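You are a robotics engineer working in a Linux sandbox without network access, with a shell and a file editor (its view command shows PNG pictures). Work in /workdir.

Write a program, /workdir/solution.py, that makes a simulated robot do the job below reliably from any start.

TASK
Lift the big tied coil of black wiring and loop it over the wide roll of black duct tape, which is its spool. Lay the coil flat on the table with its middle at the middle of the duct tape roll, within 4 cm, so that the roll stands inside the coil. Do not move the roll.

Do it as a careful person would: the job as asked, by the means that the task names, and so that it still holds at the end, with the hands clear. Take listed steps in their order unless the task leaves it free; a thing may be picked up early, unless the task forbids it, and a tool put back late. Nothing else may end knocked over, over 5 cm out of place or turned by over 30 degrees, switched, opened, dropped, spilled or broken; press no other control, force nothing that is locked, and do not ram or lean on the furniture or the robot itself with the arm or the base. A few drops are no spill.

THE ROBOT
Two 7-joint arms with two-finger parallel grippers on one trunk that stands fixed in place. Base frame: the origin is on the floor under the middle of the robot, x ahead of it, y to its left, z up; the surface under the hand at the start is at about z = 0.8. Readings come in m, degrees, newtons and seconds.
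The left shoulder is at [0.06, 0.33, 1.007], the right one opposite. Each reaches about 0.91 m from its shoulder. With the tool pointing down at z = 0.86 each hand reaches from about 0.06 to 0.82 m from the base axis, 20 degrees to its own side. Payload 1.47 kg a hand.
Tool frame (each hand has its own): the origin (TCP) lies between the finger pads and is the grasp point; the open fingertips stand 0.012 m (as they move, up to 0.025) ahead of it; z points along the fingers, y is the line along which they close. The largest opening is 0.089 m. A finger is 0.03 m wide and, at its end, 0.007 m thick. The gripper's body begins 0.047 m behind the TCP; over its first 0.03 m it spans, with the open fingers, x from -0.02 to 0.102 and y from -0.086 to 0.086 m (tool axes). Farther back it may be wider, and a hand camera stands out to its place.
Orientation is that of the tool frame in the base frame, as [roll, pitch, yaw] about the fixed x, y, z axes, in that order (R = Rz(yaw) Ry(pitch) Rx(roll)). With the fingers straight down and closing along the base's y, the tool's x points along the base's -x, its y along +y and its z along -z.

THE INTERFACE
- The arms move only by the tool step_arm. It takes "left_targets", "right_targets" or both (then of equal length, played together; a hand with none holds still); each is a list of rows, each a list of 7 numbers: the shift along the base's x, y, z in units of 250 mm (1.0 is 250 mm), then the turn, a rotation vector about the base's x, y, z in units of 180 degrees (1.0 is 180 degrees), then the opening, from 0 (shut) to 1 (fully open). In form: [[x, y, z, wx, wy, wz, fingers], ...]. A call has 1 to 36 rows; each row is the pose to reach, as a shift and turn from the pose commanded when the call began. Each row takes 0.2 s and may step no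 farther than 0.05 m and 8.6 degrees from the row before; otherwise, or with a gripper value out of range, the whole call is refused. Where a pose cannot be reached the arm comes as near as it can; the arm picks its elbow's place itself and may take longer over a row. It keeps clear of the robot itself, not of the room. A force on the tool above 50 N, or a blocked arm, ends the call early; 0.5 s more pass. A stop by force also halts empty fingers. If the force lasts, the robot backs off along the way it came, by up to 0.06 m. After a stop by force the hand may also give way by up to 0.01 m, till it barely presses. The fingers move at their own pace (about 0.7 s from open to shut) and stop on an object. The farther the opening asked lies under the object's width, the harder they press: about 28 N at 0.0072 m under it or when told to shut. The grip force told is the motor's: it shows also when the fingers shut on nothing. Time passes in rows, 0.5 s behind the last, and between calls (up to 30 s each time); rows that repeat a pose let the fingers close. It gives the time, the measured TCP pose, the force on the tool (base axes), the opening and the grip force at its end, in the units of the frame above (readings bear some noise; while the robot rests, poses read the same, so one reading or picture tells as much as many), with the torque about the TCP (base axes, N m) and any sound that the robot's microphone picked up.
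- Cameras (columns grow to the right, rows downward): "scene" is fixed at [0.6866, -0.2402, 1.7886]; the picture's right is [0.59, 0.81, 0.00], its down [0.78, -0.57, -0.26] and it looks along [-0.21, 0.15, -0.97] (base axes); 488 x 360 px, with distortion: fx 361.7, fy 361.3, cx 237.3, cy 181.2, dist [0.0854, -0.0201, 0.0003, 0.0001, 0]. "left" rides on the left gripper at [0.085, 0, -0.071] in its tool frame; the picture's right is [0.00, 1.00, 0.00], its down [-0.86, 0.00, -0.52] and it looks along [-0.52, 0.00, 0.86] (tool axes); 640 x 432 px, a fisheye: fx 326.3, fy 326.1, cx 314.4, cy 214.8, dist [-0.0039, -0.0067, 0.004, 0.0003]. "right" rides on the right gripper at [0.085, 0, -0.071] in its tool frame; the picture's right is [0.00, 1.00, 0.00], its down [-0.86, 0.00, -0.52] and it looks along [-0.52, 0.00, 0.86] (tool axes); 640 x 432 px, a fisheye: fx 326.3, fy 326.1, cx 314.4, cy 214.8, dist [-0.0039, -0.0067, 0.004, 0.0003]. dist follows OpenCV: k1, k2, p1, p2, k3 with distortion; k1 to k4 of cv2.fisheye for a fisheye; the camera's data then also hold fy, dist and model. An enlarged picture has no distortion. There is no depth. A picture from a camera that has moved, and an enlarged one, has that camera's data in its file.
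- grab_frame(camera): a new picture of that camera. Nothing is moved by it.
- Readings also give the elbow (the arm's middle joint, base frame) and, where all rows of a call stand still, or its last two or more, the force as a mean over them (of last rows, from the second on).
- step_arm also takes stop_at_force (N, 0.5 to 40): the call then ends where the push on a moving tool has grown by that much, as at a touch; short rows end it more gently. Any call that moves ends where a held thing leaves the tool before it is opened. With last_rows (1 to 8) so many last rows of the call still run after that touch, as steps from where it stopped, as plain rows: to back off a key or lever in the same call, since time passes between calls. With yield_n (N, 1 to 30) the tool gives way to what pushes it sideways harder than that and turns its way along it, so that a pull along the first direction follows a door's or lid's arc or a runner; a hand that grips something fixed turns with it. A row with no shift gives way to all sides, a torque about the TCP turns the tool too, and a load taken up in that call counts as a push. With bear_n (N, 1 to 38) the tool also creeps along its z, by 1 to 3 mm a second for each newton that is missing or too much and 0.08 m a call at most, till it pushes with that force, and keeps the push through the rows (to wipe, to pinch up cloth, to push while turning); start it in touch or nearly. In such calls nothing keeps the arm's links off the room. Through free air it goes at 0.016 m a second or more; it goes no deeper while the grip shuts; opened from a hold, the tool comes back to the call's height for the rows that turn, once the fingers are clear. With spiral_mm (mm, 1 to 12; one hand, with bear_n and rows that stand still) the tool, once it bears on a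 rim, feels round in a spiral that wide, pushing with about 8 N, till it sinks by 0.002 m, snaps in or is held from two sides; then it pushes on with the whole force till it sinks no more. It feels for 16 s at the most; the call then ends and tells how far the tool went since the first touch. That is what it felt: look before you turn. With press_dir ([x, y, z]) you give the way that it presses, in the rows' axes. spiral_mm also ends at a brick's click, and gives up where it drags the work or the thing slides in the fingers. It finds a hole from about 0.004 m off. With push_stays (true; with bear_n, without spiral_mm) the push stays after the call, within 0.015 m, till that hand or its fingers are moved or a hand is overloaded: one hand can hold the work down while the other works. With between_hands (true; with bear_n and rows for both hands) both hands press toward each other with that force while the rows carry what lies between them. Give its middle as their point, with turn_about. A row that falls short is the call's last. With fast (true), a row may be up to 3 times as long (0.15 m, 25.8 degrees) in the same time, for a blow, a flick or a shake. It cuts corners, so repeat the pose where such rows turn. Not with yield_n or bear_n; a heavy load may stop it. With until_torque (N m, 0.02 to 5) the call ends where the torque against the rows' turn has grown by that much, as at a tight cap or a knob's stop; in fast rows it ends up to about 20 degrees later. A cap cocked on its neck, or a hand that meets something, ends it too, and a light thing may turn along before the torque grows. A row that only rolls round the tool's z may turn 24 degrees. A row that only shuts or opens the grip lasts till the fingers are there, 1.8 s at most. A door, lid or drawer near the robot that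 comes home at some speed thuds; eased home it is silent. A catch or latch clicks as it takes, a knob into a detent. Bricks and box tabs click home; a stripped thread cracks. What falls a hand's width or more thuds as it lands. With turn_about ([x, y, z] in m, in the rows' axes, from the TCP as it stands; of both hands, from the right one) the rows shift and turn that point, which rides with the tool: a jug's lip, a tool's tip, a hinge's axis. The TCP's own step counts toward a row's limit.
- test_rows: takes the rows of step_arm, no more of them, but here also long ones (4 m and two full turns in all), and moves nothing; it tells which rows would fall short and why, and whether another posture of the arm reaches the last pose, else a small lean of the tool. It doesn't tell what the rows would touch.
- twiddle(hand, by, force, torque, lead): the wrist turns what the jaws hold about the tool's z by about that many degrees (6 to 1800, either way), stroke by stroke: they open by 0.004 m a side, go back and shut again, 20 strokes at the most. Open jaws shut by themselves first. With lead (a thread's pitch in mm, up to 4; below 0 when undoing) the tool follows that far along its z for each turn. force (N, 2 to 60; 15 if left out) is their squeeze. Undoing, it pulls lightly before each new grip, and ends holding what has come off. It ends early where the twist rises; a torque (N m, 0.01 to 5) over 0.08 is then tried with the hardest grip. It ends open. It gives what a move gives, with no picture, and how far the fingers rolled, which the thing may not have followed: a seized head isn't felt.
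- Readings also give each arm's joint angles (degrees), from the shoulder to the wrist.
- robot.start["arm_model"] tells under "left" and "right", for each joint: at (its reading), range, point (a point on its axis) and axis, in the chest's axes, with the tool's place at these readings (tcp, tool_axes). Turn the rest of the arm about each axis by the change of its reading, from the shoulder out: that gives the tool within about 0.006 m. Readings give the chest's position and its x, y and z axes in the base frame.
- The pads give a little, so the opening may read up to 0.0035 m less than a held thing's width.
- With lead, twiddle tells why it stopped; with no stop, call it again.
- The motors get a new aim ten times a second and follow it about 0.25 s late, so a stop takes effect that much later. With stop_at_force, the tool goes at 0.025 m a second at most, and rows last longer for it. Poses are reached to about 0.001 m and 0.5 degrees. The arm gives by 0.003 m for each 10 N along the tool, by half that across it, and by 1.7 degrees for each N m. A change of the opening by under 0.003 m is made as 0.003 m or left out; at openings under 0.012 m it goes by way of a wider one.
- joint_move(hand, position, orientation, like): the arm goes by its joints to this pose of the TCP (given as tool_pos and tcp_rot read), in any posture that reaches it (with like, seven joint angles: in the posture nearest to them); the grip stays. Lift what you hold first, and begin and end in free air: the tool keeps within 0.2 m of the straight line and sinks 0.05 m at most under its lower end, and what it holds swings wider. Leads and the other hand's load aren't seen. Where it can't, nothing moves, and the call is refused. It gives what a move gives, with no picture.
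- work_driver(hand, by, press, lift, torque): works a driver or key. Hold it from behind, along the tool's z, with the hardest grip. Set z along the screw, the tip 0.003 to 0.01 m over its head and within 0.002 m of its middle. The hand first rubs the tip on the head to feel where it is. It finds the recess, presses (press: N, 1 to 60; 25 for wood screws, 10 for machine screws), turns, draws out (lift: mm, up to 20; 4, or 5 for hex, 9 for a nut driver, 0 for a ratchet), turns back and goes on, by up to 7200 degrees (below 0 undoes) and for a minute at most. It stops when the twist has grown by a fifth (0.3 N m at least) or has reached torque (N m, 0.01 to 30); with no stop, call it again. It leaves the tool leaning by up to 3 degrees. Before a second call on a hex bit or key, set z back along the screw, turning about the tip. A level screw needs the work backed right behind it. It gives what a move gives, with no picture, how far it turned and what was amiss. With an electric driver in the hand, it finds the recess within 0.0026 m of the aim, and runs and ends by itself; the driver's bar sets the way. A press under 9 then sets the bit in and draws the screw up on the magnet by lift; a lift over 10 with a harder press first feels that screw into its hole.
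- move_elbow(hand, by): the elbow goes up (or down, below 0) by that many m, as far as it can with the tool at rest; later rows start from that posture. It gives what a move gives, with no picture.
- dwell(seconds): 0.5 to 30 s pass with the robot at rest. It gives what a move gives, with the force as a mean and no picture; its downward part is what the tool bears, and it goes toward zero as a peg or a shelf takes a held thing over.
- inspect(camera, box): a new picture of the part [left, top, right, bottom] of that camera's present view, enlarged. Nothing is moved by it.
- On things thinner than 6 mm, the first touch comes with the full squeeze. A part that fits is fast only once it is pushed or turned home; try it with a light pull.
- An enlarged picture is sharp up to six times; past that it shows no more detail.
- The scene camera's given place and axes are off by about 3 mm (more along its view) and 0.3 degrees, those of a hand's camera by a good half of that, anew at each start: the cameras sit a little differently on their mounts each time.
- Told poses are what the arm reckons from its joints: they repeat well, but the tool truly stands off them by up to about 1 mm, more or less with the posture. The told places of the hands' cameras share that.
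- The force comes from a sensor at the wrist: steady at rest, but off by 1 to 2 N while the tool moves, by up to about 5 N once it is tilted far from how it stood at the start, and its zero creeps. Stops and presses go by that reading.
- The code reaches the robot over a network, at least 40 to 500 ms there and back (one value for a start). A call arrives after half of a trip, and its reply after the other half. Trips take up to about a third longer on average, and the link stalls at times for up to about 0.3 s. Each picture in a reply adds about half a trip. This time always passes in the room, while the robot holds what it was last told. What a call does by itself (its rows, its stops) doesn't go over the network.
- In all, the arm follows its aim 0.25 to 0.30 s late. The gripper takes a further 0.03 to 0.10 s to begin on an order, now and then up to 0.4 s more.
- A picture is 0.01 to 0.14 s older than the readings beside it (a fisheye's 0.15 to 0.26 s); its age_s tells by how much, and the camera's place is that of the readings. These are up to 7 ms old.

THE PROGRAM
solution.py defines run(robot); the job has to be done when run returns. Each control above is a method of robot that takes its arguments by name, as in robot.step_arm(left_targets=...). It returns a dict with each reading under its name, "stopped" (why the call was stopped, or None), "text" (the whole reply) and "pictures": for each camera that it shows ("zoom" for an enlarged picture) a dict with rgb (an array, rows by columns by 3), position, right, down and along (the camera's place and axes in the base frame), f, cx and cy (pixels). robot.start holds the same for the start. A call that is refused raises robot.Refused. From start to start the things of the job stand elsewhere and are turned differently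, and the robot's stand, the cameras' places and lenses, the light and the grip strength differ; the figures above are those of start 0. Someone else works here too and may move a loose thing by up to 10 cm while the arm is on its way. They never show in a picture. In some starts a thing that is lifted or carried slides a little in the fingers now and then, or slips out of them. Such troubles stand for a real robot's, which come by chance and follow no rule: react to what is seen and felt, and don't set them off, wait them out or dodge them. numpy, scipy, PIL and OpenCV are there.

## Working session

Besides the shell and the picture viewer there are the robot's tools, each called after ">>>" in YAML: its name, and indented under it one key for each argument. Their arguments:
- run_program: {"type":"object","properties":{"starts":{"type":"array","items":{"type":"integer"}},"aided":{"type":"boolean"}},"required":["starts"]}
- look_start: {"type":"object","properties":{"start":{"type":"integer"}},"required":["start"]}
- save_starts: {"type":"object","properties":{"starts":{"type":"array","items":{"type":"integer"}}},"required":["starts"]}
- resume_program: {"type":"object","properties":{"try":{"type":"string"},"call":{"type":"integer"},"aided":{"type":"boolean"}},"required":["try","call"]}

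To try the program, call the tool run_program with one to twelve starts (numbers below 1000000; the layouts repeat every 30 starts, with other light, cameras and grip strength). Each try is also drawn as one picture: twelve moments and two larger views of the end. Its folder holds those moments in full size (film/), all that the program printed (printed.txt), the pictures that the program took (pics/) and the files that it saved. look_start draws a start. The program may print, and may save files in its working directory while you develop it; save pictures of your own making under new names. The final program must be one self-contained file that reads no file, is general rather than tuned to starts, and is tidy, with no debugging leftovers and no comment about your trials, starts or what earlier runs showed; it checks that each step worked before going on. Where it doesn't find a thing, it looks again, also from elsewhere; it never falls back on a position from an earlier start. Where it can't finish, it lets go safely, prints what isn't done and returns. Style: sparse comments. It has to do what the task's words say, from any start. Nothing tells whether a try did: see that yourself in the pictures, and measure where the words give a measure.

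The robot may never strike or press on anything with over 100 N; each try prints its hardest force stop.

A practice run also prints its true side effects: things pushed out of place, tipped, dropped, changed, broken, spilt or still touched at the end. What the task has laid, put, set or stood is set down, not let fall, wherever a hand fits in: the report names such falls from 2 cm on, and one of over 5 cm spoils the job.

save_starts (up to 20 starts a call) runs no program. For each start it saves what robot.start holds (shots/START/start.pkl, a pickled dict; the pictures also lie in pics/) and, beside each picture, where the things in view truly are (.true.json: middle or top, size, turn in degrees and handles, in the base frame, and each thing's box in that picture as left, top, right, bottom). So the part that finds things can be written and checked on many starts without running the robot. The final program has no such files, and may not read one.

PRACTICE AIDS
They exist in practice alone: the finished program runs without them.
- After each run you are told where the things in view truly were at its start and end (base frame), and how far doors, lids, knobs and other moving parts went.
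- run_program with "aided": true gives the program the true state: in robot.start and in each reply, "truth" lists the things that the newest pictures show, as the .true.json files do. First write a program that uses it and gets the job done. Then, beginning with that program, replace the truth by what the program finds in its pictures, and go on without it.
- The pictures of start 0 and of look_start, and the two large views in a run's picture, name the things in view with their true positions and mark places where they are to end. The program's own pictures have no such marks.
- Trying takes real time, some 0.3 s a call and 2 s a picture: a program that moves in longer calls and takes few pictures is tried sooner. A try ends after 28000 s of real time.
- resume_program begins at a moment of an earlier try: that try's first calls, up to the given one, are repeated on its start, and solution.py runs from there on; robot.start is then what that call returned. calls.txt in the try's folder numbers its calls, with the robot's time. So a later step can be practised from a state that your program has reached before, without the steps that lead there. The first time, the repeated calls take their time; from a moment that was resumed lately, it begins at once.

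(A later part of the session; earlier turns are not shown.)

View /workdir/runs/037_start510496/film.png

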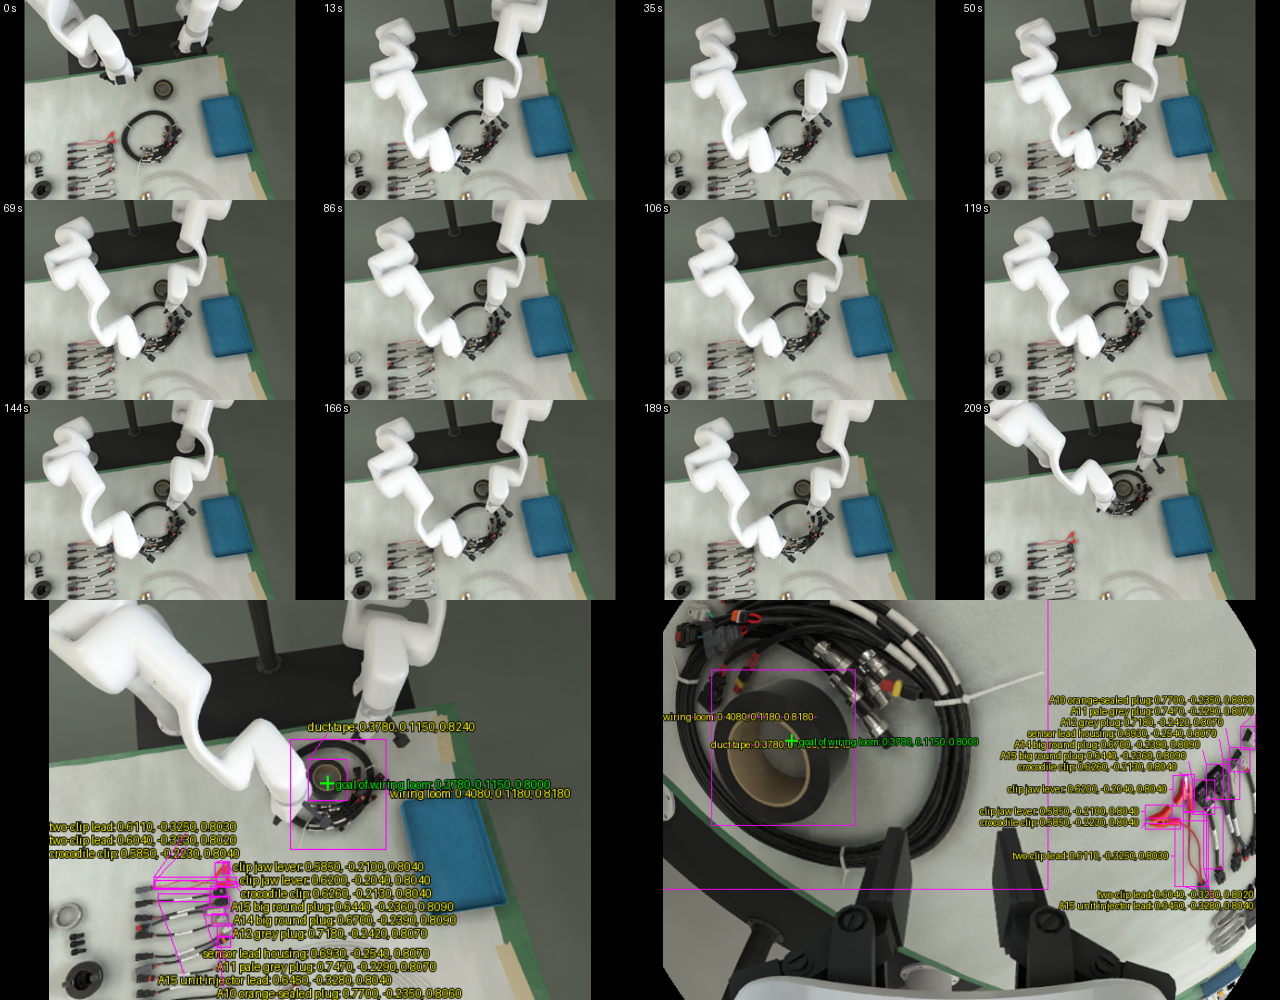

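>>> run_program:
  starts: [510620,510651,510682,510713,510744,510775,510806,510837,510868,510899]

```text
start 510620: the program ran to its end; ended at 48 s after 30 calls; force stops 0; side effects: none; picture: runs/038_start510620/film.png
truly, at the start (base frame, m): wiring loom middle [0.693, -0.01, 0.818], turned 89.0 degrees; table edge strip top [0.37, -0.4, 0.8], turned -90.0 degrees; duct tape middle [0.448, -0.005, 0.824], turned -90.0 degrees; clip jaw lever middle [0.635, -0.26, 0.804], turned to -0.0 degrees (shut 0.0, open 26.0); crocodile clip middle [0.635, -0.273, 0.804], turned -90.0 degrees; clip jaw lever middle [0.669, -0.254, 0.804], turned to -0.0 degrees (shut 0.0, open 26.0); crocodile clip middle [0.676, -0.263, 0.804], turned -90.0 degrees; A15 big round plug middle [0.694, -0.286, 0.809], turned 5.0 degrees; two-clip lead middle [0.654, -0.373, 0.802]; two-clip lead middle [0.661, -0.375, 0.803]; A14 big round plug middle [0.72, -0.289, 0.809], turned -1.0 degrees; A15 unit injector lead middle [0.695, -0.379, 0.804]; sensor lead housing middle [0.743, -0.304, 0.807], turned -4.0 degrees; A12 grey plug middle [0.768, -0.293, 0.807], turned 20.0 degrees; A14 unit pump lead middle [0.727, -0.378, 0.804]
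truly, at the end (base frame, m): wiring loom middle [0.42, -0.008, 0.818], turned 89.0 degrees; table edge strip top [0.37, -0.4, 0.8], turned -90.0 degrees; duct tape middle [0.448, -0.005, 0.824], turned -90.0 degrees; clip jaw lever middle [0.635, -0.26, 0.804], turned to -0.0 degrees (shut 0.0, open 26.0); crocodile clip middle [0.635, -0.273, 0.804], turned -90.0 degrees; clip jaw lever middle [0.669, -0.254, 0.804], turned to -0.0 degrees (shut 0.0, open 26.0); crocodile clip middle [0.676, -0.263, 0.804], turned -90.0 degrees; A15 big round plug middle [0.694, -0.286, 0.809], turned 5.0 degrees; A14 big round plug middle [0.72, -0.289, 0.809], turned -1.0 degrees; sensor lead housing middle [0.743, -0.304, 0.807], turned -4.0 degrees; two-clip lead middle [0.654, -0.373, 0.802]; A12 grey plug middle [0.768, -0.293, 0.807], turned 20.0 degrees; two-clip lead middle [0.661, -0.375, 0.803]; A11 pale grey plug middle [0.797, -0.279, 0.807], turned 29.0 degrees; A15 unit injector lead middle [0.695, -0.379, 0.804]; A14 unit pump lead middle [0.727, -0.378, 0.804]
truly, parts that move: clip jaw lever turns from 0 (shut) to 26 (open) degrees: -0 at the start, -0 to -0 on the way, -0 at the end; clip jaw lever turns from 0 (shut) to 26 (open) degrees: -0 at the start, -0 to -0 on the way, -0 at the end; clip jaw lever turns from 0 (shut) to 26 (open) degrees: -0 at the start, -0 to -0 on the way, -0 at the end
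Done: the coil lies flat around the roll, their middles 2.9 cm apart.

start 510651: the program ran to its end; ended at 87 s after 50 calls; force stops 0; side effects: none; picture: runs/038_start510651/film.png
truly, at the start (base frame, m): wiring loom middle [0.7, -0.045, 0.818], turned -90.0 degrees; table edge strip top [0.37, -0.4, 0.8], turned -90.0 degrees; duct tape middle [0.415, -0.011, 0.824], turned -90.0 degrees; clip jaw lever middle [0.635, -0.26, 0.804], turned to -0.0 degrees (shut 0.0, open 26.0); crocodile clip middle [0.635, -0.273, 0.804], turned -90.0 degrees; clip jaw lever middle [0.669, -0.254, 0.804], turned to -0.0 degrees (shut 0.0, open 26.0); crocodile clip middle [0.676, -0.263, 0.804], turned -90.0 degrees
truly, at the end (base frame, m): wiring loom middle [0.443, -0.006, 0.818], turned -90.0 degrees; table edge strip top [0.37, -0.4, 0.8], turned -90.0 degrees; duct tape middle [0.415, -0.011, 0.824], turned -90.0 degrees; clip jaw lever middle [0.635, -0.26, 0.804], turned to -0.0 degrees (shut 0.0, open 26.0); crocodile clip middle [0.635, -0.273, 0.804], turned -90.0 degrees; clip jaw lever middle [0.669, -0.254, 0.804], turned to -0.0 degrees (shut 0.0, open 26.0); crocodile clip middle [0.676, -0.263, 0.804], turned -90.0 degrees; A15 big round plug middle [0.694, -0.286, 0.809], turned 5.0 degrees; A14 big round plug middle [0.72, -0.289, 0.809], turned -1.0 degrees; sensor lead housing middle [0.743, -0.304, 0.807], turned -4.0 degrees; two-clip lead middle [0.654, -0.373, 0.802]; A12 grey plug middle [0.768, -0.293, 0.807], turned 20.0 degrees; two-clip lead middle [0.661, -0.375, 0.803]; A11 pale grey plug middle [0.797, -0.279, 0.807], turned 29.0 degrees; A15 unit injector lead middle [0.695, -0.379, 0.804]; A14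 unit pump lead middle [0.727, -0.378, 0.804]
truly, parts that move: clip jaw lever turns from 0 (shut) to 26 (open) degrees: -0 at the start, -0 to -0 on the way, -0 at the end; clip jaw lever turns from 0 (shut) to 26 (open) degrees: -0 at the start, -0 to -0 on the way, -0 at the end
Setting the coil down: the right hand has no hold on the coil.
Done: the coil lies flat around the roll, their middles 2.8 cm apart.

start 510682: the program ran to its end; ended at 57 s after 30 calls; force stops 0; side effects: none; picture: runs/038_start510682/film.png
truly, at the start (base frame, m): wiring loom middle [0.75, 0.005, 0.818], turned -90.0 degrees; table edge strip top [0.42, -0.35, 0.8], turned -90.0 degrees; duct tape middle [0.479, -0.012, 0.824], turned -90.0 degrees; clip jaw lever middle [0.685, -0.21, 0.804], turned to -0.0 degrees (shut 0.0, open 26.0); crocodile clip middle [0.685, -0.223, 0.804], turned -90.0 degrees
truly, at the end (base frame, m): wiring loom middle [0.508, -0.007, 0.818], turned -90.0 degrees; table edge strip top [0.42, -0.35, 0.8], turned -90.0 degrees; duct tape middle [0.479, -0.012, 0.824], turned -90.0 degrees; clip jaw lever middle [0.685, -0.21, 0.804], turned to -0.0 degrees (shut 0.0, open 26.0); crocodile clip middle [0.685, -0.223, 0.804], turned -90.0 degrees; clip jaw lever middle [0.72, -0.204, 0.804], turned to -0.0 degrees (shut 0.0, open 26.0); crocodile clip middle [0.726, -0.213, 0.804], turned -90.0 degrees; A15 big round plug middle [0.744, -0.236, 0.809], turned 5.0 degrees; A14 big round plug middle [0.77, -0.239, 0.809], turned -1.0 degrees; two-clip lead middle [0.704, -0.323, 0.802]; two-clip lead middle [0.711, -0.325, 0.803]; sensor lead housing middle [0.793, -0.254, 0.807], turned -4.0 degrees; A12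 grey plug middle [0.818, -0.243, 0.807], turned 20.0 degrees; A15 unit injector lead middle [0.745, -0.329, 0.804]; A11 pale grey plug middle [0.847, -0.229, 0.807], turned 29.0 degrees; A14 unit pump lead middle [0.777, -0.328, 0.804]
truly, parts that move: clip jaw lever turns from 0 (shut) to 26 (open) degrees: -0 at the start, -0 to -0 on the way, -0 at the end; clip jaw lever turns from 0 (shut) to 26 (open) degrees: -0 at the start, -0 to -0 on the way, -0 at the end; clip jaw lever turns from 0 (shut) to 26 (open) degrees: -0 at the start, -0 to -0 on the way, -0 at the end
Done: the coil lies flat around the roll, their middles 2.8 cm apart.

start 510713: the program ran to its end; ended at 50 s after 31 calls; force stops 0; side effects: none; picture: runs/038_start510713/film.png
truly, at the start (base frame, m): wiring loom middle [0.675, 0.009, 0.818], turned 90.0 degrees; table edge strip top [0.37, -0.35, 0.8], turned -90.0 degrees; duct tape middle [0.436, 0.068, 0.824], turned -90.0 degrees; clip jaw lever middle [0.635, -0.21, 0.804], turned to -0.0 degrees (shut 0.0, open 26.0); crocodile clip middle [0.635, -0.223, 0.804], turned -90.0 degrees; clip jaw lever middle [0.67, -0.204, 0.804], turned to -0.0 degrees (shut 0.0, open 26.0); crocodile clip middle [0.676, -0.213, 0.804], turned -90.0 degrees; A15 big round plug middle [0.694, -0.236, 0.809], turned 5.0 degrees; A14 big round plug middle [0.72, -0.239, 0.809], turned -1.0 degrees; two-clip lead middle [0.654, -0.323, 0.802]; two-clip lead middle [0.661, -0.325, 0.803]; sensor lead housing middle [0.743, -0.254, 0.807], turned -4.0 degrees; A15 unit injector lead middle [0.695, -0.329, 0.804]; A12 grey plug middle [0.768, -0.243, 0.807], turned 20.0 degrees; A14 unit pump lead middle [0.727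, -0.328, 0.804]; kit tray middle [0.69, 0.42, 0.817], turned -90.0 degrees
truly, at the end (base frame, m): wiring loom middle [0.404, 0.061, 0.818], turned 89.0 degrees; table edge strip top [0.37, -0.35, 0.8], turned -90.0 degrees; duct tape middle [0.436, 0.068, 0.824], turned -90.0 degrees; clip jaw lever middle [0.635, -0.21, 0.804], turned to -0.0 degrees (shut 0.0, open 26.0); crocodile clip middle [0.635, -0.223, 0.804], turned -90.0 degrees; clip jaw lever middle [0.67, -0.204, 0.804], turned to -0.0 degrees (shut 0.0, open 26.0); crocodile clip middle [0.676, -0.213, 0.804], turned -90.0 degrees; A15 big round plug middle [0.694, -0.236, 0.809], turned 5.0 degrees; A14 big round plug middle [0.72, -0.239, 0.809], turned -1.0 degrees; sensor lead housing middle [0.743, -0.254, 0.807], turned -4.0 degrees; two-clip lead middle [0.654, -0.323, 0.802]; A12 grey plug middle [0.768, -0.243, 0.807], turned 20.0 degrees; two-clip lead middle [0.661, -0.325, 0.803]; A11 pale grey plug middle [0.797, -0.229, 0.807], turned 29.0 degrees; A15 unit injector lead middle [0.695, -0.329, 0.804]; A14 unit pump lead middle [0.727, -0.328, 0.804]
truly, parts that move: clip jaw lever turns from 0 (shut) to 26 (open) degrees: -0 at the start, -0 to -0 on the way, -0 at the end; clip jaw lever turns from 0 (shut) to 26 (open) degrees: -0 at the start, -0 to -0 on the way, -0 at the end
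Done: the coil lies flat around the roll, their middles 3.3 cm apart.

start 510744: the program ran to its end; ended at 91 s after 53 calls; force stops 0; side effects: none; picture: runs/038_start510744/film.png
truly, at the start (base frame, m): wiring loom middle [0.7, 0.005, 0.818], turned -90.0 degrees; table edge strip top [0.37, -0.35, 0.8], turned -90.0 degrees; duct tape middle [0.424, -0.182, 0.824], turned -90.0 degrees; crocodile clip middle [0.635, -0.223, 0.804], turned -90.0 degrees; clip jaw lever middle [0.635, -0.21, 0.804], turned to -0.0 degrees (shut 0.0, open 26.0); two-clip lead middle [0.654, -0.323, 0.802]; two-clip lead middle [0.661, -0.325, 0.803]; clip jaw lever middle [0.67, -0.204, 0.804], turned to -0.0 degrees (shut 0.0, open 26.0); crocodile clip middle [0.676, -0.213, 0.804], turned -90.0 degrees; two-clip lead housing middle [0.651, -0.434, 0.808], turned -179.0 degrees; A15 big round plug middle [0.694, -0.236, 0.809], turned 5.0 degrees; A15 unit injector lead middle [0.695, -0.329, 0.804]; A14 big round plug middle [0.72, -0.239, 0.809], turned -1.0 degrees; A15 lead housing middle [0.687, -0.428, 0.808], turned -180.0 degrees; A14 unit pump lead middle [0.727, -0.328, 0.804]; kit tray middle [0.69, 0.42, 0.817], turned -90.0 degrees
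truly, at the end (base frame, m): wiring loom middle [0.454, -0.177, 0.818], turned -90.0 degrees; table edge strip top [0.37, -0.35, 0.8], turned -90.0 degrees; duct tape middle [0.424, -0.182, 0.824], turned -90.0 degrees; crocodile clip middle [0.635, -0.223, 0.804], turned -90.0 degrees; clip jaw lever middle [0.635, -0.21, 0.804], turned to -0.0 degrees (shut 0.0, open 26.0); two-clip lead middle [0.654, -0.323, 0.802]; two-clip lead middle [0.661, -0.325, 0.803]; clip jaw lever middle [0.67, -0.204, 0.804], turned to -0.0 degrees (shut 0.0, open 26.0); crocodile clip middle [0.676, -0.213, 0.804], turned -90.0 degrees; A15 big round plug middle [0.694, -0.236, 0.809], turned 5.0 degrees; A15 unit injector lead middle [0.695, -0.329, 0.804]; two-clip lead housing middle [0.651, -0.434, 0.808], turned -179.0 degrees; A14 big round plug middle [0.72, -0.239, 0.809], turned -1.0 degrees; A14 unit pump lead middle [0.727, -0.328, 0.804]; A15 lead housing middle [0.687, -0.428, 0.808], turned -180.0 degrees; sensor lead housing middle [0.743, -0.254, 0.807], turned -4.0 degrees
truly, parts that move: clip jaw lever turns from 0 (shut) to 26 (open) degrees: -0 at the start, -0 to -0 on the way, -0 at the end; clip jaw lever turns from 0 (shut) to 26 (open) degrees: -0 at the start, -0 to -0 on the way, -0 at the end
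Setting the coil down: the right hand has no hold on the coil.
Done: the coil lies flat around the roll, their middles 2.9 cm apart.

start 510775: the program ran to its end; ended at 160 s after 116 calls; force stops 0; side effects: none; picture: runs/038_start510775/film.png
truly, at the start (base frame, m): wiring loom middle [0.7, 0.005, 0.818], turned -90.0 degrees; table edge strip top [0.37, -0.35, 0.8], turned -90.0 degrees; duct tape middle [0.411, -0.121, 0.824], turned -90.0 degrees; crocodile clip middle [0.635, -0.223, 0.804], turned -90.0 degrees; clip jaw lever middle [0.635, -0.21, 0.804], turned to -0.0 degrees (shut 0.0, open 26.0); two-clip lead middle [0.654, -0.323, 0.802]; two-clip lead middle [0.661, -0.325, 0.803]; clip jaw lever middle [0.67, -0.204, 0.804], turned to -0.0 degrees (shut 0.0, open 26.0); crocodile clip middle [0.676, -0.213, 0.804], turned -90.0 degrees; A15 big round plug middle [0.694, -0.236, 0.809], turned 5.0 degrees; two-clip lead housing middle [0.651, -0.434, 0.808], turned -179.0 degrees; A15 unit injector lead middle [0.695, -0.329, 0.804]; A14 big round plug middle [0.72, -0.239, 0.809], turned -1.0 degrees; A15 lead housing middle [0.687, -0.428, 0.808], turned -180.0 degrees; A14 unit pump lead middle [0.727, -0.328, 0.804]; sensor lead housing middle [0.743, -0.254, 0.807], turned -4.0 degrees
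truly, at the end (base frame, m): wiring loom middle [0.442, -0.119, 0.818], turned -96.0 degrees; table edge strip top [0.37, -0.35, 0.8], turned -90.0 degrees; duct tape middle [0.411, -0.121, 0.824], turned -90.0 degrees; crocodile clip middle [0.635, -0.223, 0.804], turned -90.0 degrees; clip jaw lever middle [0.635, -0.21, 0.804], turned to -0.0 degrees (shut 0.0, open 26.0); clip jaw lever middle [0.67, -0.204, 0.804], turned to -0.0 degrees (shut 0.0, open 26.0); crocodile clip middle [0.676, -0.213, 0.804], turned -90.0 degrees; two-clip lead middle [0.654, -0.323, 0.802]; two-clip lead middle [0.661, -0.325, 0.803]; A15 big round plug middle [0.694, -0.236, 0.809], turned 5.0 degrees; A14 big round plug middle [0.72, -0.239, 0.809], turned -1.0 degrees; A15 unit injector lead middle [0.695, -0.329, 0.804]; sensor lead housing middle [0.743, -0.254, 0.807], turned -4.0 degrees; A14 unit pump lead middle [0.727, -0.328, 0.804]; two-clip lead housing middle [0.651, -0.434, 0.808], turned -179.0 degrees; A12 grey plug middle [0.768, -0.243, 0.807], turned 20.0 degrees
truly, parts that move: clip jaw lever turns from 0 (shut) to 26 (open) degrees: -0 at the start, -0 to -0 on the way, -0 at the end; clip jaw lever turns from 0 (shut) to 26 (open) degrees: -0 at the start, -0 to -0 on the way, -0 at the end
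Setting the coil down: the right hand has no hold on the coil.
Setting the coil down: the left hand has no hold on the coil.
Setting the coil down: the left hand has no hold on the coil.
Setting the coil down: the right hand has no hold on the coil.
Done: the coil lies flat around the roll, their middles 3.0 cm apart.

start 510806: the program ran to its end; ended at 51 s after 31 calls; force stops 0; side effects: none; picture: runs/038_start510806/film.png
truly, at the start (base frame, m): wiring loom middle [0.75, 0.005, 0.818], turned -90.0 degrees; table edge strip top [0.42, -0.35, 0.8], turned -90.0 degrees; duct tape middle [0.474, -0.12, 0.824], turned -90.0 degrees; crocodile clip middle [0.685, -0.223, 0.804], turned -90.0 degrees; clip jaw lever middle [0.685, -0.21, 0.804], turned to -0.0 degrees (shut 0.0, open 26.0); two-clip lead middle [0.704, -0.323, 0.802]; clip jaw lever middle [0.72, -0.204, 0.804], turned to -0.0 degrees (shut 0.0, open 26.0); two-clip lead middle [0.711, -0.325, 0.803]; crocodile clip middle [0.726, -0.213, 0.804], turned -90.0 degrees; A15 big round plug middle [0.744, -0.236, 0.809], turned 5.0 degrees; A15 unit injector lead middle [0.745, -0.329, 0.804]
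truly, at the end (base frame, m): wiring loom middle [0.505, -0.115, 0.818], turned -90.0 degrees; table edge strip top [0.42, -0.35, 0.8], turned -90.0 degrees; crocodile clip middle [0.685, -0.223, 0.804], turned -90.0 degrees; clip jaw lever middle [0.685, -0.21, 0.804], turned to -0.0 degrees (shut 0.0, open 26.0); duct tape middle [0.474, -0.12, 0.824], turned -90.0 degrees; clip jaw lever middle [0.72, -0.204, 0.804], turned to -0.0 degrees (shut 0.0, open 26.0); crocodile clip middle [0.726, -0.213, 0.804], turned -90.0 degrees; A15 big round plug middle [0.744, -0.236, 0.809], turned 5.0 degrees; two-clip lead middle [0.704, -0.323, 0.802]; two-clip lead middle [0.711, -0.325, 0.803]; A14 big round plug middle [0.77, -0.239, 0.809], turned -1.0 degrees; A15 unit injector lead middle [0.745, -0.329, 0.804]; sensor lead housing middle [0.793, -0.254, 0.807], turned -4.0 degrees; A14 unit pump lead middle [0.777, -0.328, 0.804]; A12 grey plug middle [0.818, -0.243, 0.807], turned 20.0 degrees; two-clip lead housing middle [0.701, -0.434, 0.808], turned -179.0 degrees
truly, parts that move: clip jaw lever turns from 0 (shut) to 26 (open) degrees: -0 at the start, -0 to -0 on the way, -0 at the end; clip jaw lever turns from 0 (shut) to 26 (open) degrees: -0 at the start, -0 to -0 on the way, -0 at the end
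Done: the coil lies flat around the roll, their middles 3.1 cm apart.

start 510837: the program ran to its end; ended at 82 s after 53 calls; force stops 0; side effects: none; picture: runs/038_start510837/film.png
truly, at the start (base frame, m): wiring loom middle [0.65, 0.055, 0.818], turned -90.0 degrees; table edge strip top [0.32, -0.3, 0.8], turned -90.0 degrees; duct tape middle [0.367, -0.066, 0.824], turned -90.0 degrees; crocodile clip middle [0.585, -0.173, 0.804], turned -90.0 degrees; clip jaw lever middle [0.585, -0.16, 0.804], turned to -0.0 degrees (shut 0.0, open 26.0); two-clip lead middle [0.604, -0.273, 0.802]; two-clip lead middle [0.611, -0.275, 0.803]; clip jaw lever middle [0.62, -0.154, 0.804], turned to -0.0 degrees (shut 0.0, open 26.0); crocodile clip middle [0.626, -0.163, 0.804], turned -90.0 degrees; A15 big round plug middle [0.644, -0.186, 0.809], turned 5.0 degrees; A15 unit injector lead middle [0.645, -0.279, 0.804]; two-clip lead housing middle [0.601, -0.384, 0.808], turned -179.0 degrees; A14 big round plug middle [0.67, -0.189, 0.809], turned -1.0 degrees; A14 unit pump lead middle [0.677, -0.278, 0.804]; A15 lead housing middle [0.638, -0.378, 0.808], turned -180.0 degrees; sensor lead housing middle [0.693, -0.204, 0.807], turned -4.0 degrees
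truly, at the end (base frame, m): wiring loom middle [0.398, -0.064, 0.818], turned -95.0 degrees; table edge strip top [0.32, -0.3, 0.8], turned -90.0 degrees; duct tape middle [0.367, -0.066, 0.824], turned -90.0 degrees; crocodile clip middle [0.585, -0.173, 0.804], turned -90.0 degrees; clip jaw lever middle [0.585, -0.16, 0.804], turned to -0.0 degrees (shut 0.0, open 26.0); clip jaw lever middle [0.62, -0.154, 0.804], turned to -0.0 degrees (shut 0.0, open 26.0); crocodile clip middle [0.626, -0.163, 0.804], turned -90.0 degrees; two-clip lead middle [0.604, -0.273, 0.802]; A15 big round plug middle [0.644, -0.186, 0.809], turned 5.0 degrees; two-clip lead middle [0.611, -0.275, 0.803]; A14 big round plug middle [0.67, -0.189, 0.809], turned -1.0 degrees; A15 unit injector lead middle [0.645, -0.279, 0.804]; sensor lead housing middle [0.693, -0.204, 0.807], turned -4.0 degrees; A14 unit pump lead middle [0.677, -0.278, 0.804]; two-clip lead housing middle [0.601, -0.384, 0.808], turned -179.0 degrees; A12 grey plug middle [0.718, -0.193, 0.807], turned 20.0 degrees
truly, parts that move: clip jaw lever turns from 0 (shut) to 26 (open) degrees: -0 at the start, -0 to -0 on the way, -0 at the end; clip jaw lever turns from 0 (shut) to 26 (open) degrees: -0 at the start, -0 to -0 on the way, -0 at the end
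Setting the coil down: the left hand has no hold on the coil.
Done: the coil lies flat around the roll, their middles 3.0 cm apart.

start 510868: the program ran to its end; ended at 133 s after 92 calls; force stops 0; side effects: none; picture: runs/038_start510868/film.png
truly, at the start (base frame, m): wiring loom middle [0.7, 0.005, 0.818], turned -90.0 degrees; table edge strip top [0.37, -0.35, 0.8], turned -90.0 degrees; duct tape middle [0.41, 0.102, 0.824], turned -90.0 degrees; clip jaw lever middle [0.635, -0.21, 0.804], turned to -0.0 degrees (shut 0.0, open 26.0); crocodile clip middle [0.635, -0.223, 0.804], turned -90.0 degrees; clip jaw lever middle [0.67, -0.204, 0.804], turned to -0.0 degrees (shut 0.0, open 26.0); crocodile clip middle [0.676, -0.213, 0.804], turned -90.0 degrees; A15 big round plug middle [0.694, -0.236, 0.809], turned 5.0 degrees; two-clip lead middle [0.654, -0.323, 0.802]; two-clip lead middle [0.661, -0.325, 0.803]; A14 big round plug middle [0.72, -0.239, 0.809], turned -1.0 degrees; A15 unit injector lead middle [0.695, -0.329, 0.804]; sensor lead housing middle [0.743, -0.254, 0.807], turned -4.0 degrees; A12 grey plug middle [0.768, -0.243, 0.807], turned 20.0 degrees; A14 unit pump lead middle [0.727, -0.328, 0.804]; two-clip lead housing middle [0.651, -0.434, 0.808], turned -179.0 degrees
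truly, at the end (base frame, m): wiring loom middle [0.44, 0.104, 0.818], turned -94.0 degrees; table edge strip top [0.37, -0.35, 0.8], turned -90.0 degrees; duct tape middle [0.41, 0.102, 0.824], turned -90.0 degrees; clip jaw lever middle [0.635, -0.21, 0.804], turned to -0.0 degrees (shut 0.0, open 26.0); crocodile clip middle [0.635, -0.223, 0.804], turned -90.0 degrees; clip jaw lever middle [0.67, -0.204, 0.804], turned to -0.0 degrees (shut 0.0, open 26.0); crocodile clip middle [0.676, -0.213, 0.804], turned -90.0 degrees; A15 big round plug middle [0.694, -0.236, 0.809], turned 5.0 degrees; A14 big round plug middle [0.72, -0.239, 0.809], turned -1.0 degrees; sensor lead housing middle [0.743, -0.254, 0.807], turned -4.0 degrees; A12 grey plug middle [0.768, -0.243, 0.807], turned 20.0 degrees; two-clip lead middle [0.654, -0.323, 0.802]; two-clip lead middle [0.661, -0.325, 0.803]; A11 pale grey plug middle [0.797, -0.229, 0.807], turned 29.0 degrees; A15 unit injector lead middle [0.695, -0.329, 0.804]; A10 orange-sealed plug middle [0.82, -0.235, 0.806], turned 21.0 degrees
truly, parts that move: clip jaw lever turns from 0 (shut) to 26 (open) degrees: -0 at the start, -0 to -0 on the way, -0 at the end; clip jaw lever turns from 0 (shut) to 26 (open) degrees: -0 at the start, -0 to -0 on the way, -0 at the end
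Setting the coil down: the left hand has no hold on the coil.
Setting the coil down: the left hand has no hold on the coil.
Setting the coil down: the right hand has no hold on the coil.
Done: the coil lies flat around the roll, their middles 2.9 cm apart.

start 510899: the program ran to its end; ended at 51 s after 32 calls; force stops 0; side effects: none; picture: runs/038_start510899/film.png
truly, at the start (base frame, m): wiring loom middle [0.65, -0.045, 0.818], turned -90.0 degrees; table edge strip top [0.32, -0.4, 0.8], turned -90.0 degrees; duct tape middle [0.374, -0.148, 0.824], turned -90.0 degrees; clip jaw lever middle [0.585, -0.26, 0.804], turned to -0.0 degrees (shut 0.0, open 26.0); crocodile clip middle [0.585, -0.273, 0.804], turned -90.0 degrees; kit tray middle [0.64, 0.37, 0.817], turned -90.0 degrees; clip jaw lever middle [0.619, -0.254, 0.804], turned to -0.0 degrees (shut 0.0, open 26.0); crocodile clip middle [0.626, -0.263, 0.804], turned -90.0 degrees; A15 big round plug middle [0.644, -0.286, 0.809], turned 5.0 degrees; two-clip lead middle [0.604, -0.373, 0.802]
truly, at the end (base frame, m): wiring loom middle [0.403, -0.143, 0.818], turned -90.0 degrees; table edge strip top [0.32, -0.4, 0.8], turned -90.0 degrees; clip jaw lever middle [0.585, -0.26, 0.804], turned to -0.0 degrees (shut 0.0, open 26.0); crocodile clip middle [0.585, -0.273, 0.804], turned -90.0 degrees; duct tape middle [0.374, -0.148, 0.824], turned -90.0 degrees; clip jaw lever middle [0.619, -0.254, 0.804], turned to -0.0 degrees (shut 0.0, open 26.0); crocodile clip middle [0.626, -0.263, 0.804], turned -90.0 degrees; A15 big round plug middle [0.644, -0.286, 0.809], turned 5.0 degrees; two-clip lead middle [0.604, -0.373, 0.802]; two-clip lead middle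 [0.611, -0.375, 0.803]; A14 big round plug middle [0.67, -0.289, 0.809], turned -1.0 degrees; A15 unit injector lead middle [0.645, -0.379, 0.804]; sensor lead housing middle [0.693, -0.304, 0.807], turned -4.0 degrees; A14 unit pump lead middle [0.677, -0.378, 0.804]; A12 grey plug middle [0.718, -0.293, 0.807], turned 20.0 degrees; sensor lead middle [0.688, -0.399, 0.804]
truly, parts that move: clip jaw lever turns from 0 (shut) to 26 (open) degrees: -0 at the start, -0 to -0 on the way, -0 at the end; clip jaw lever turns from 0 (shut) to 26 (open) degrees: -0 at the start, -0 to -0 on the way, -0 at the end
Done: the coil lies flat around the roll, their middles 2.8 cm apart.
```

```bash
cd /workdir && md5sum solution.py runs/038_start510899/solution.py && python -m py_compile solution.py && (grep -nE "open\(|pickle|truth|_log|imwrite|\.save" solution.py || echo "no file access or debug code") && echo "tries: $(ls -d runs/03[678]_* | wc -l), done: $(grep -l '^Done' runs/03[678]_*/printed.txt | wc -l), with slips: $(grep -l 'no hold' runs/03[678]_*/printed.txt | wc -l), slips: $(cat runs/03[678]_*/printed.txt | grep -c 'no hold'), other setbacks: $(cat runs/03[678]_*/printed.txt | grep Setting | grep -vc 'no hold')"
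```

```text
e11c1aa5c70fe2cb713c5c7f9b481940  solution.py
e11c1aa5c70fe2cb713c5c7f9b481940  runs/038_start510899/solution.py
no file access or debug code
tries: 30, done: 30, with slips: 9, slips: 19, other setbacks: 1
```

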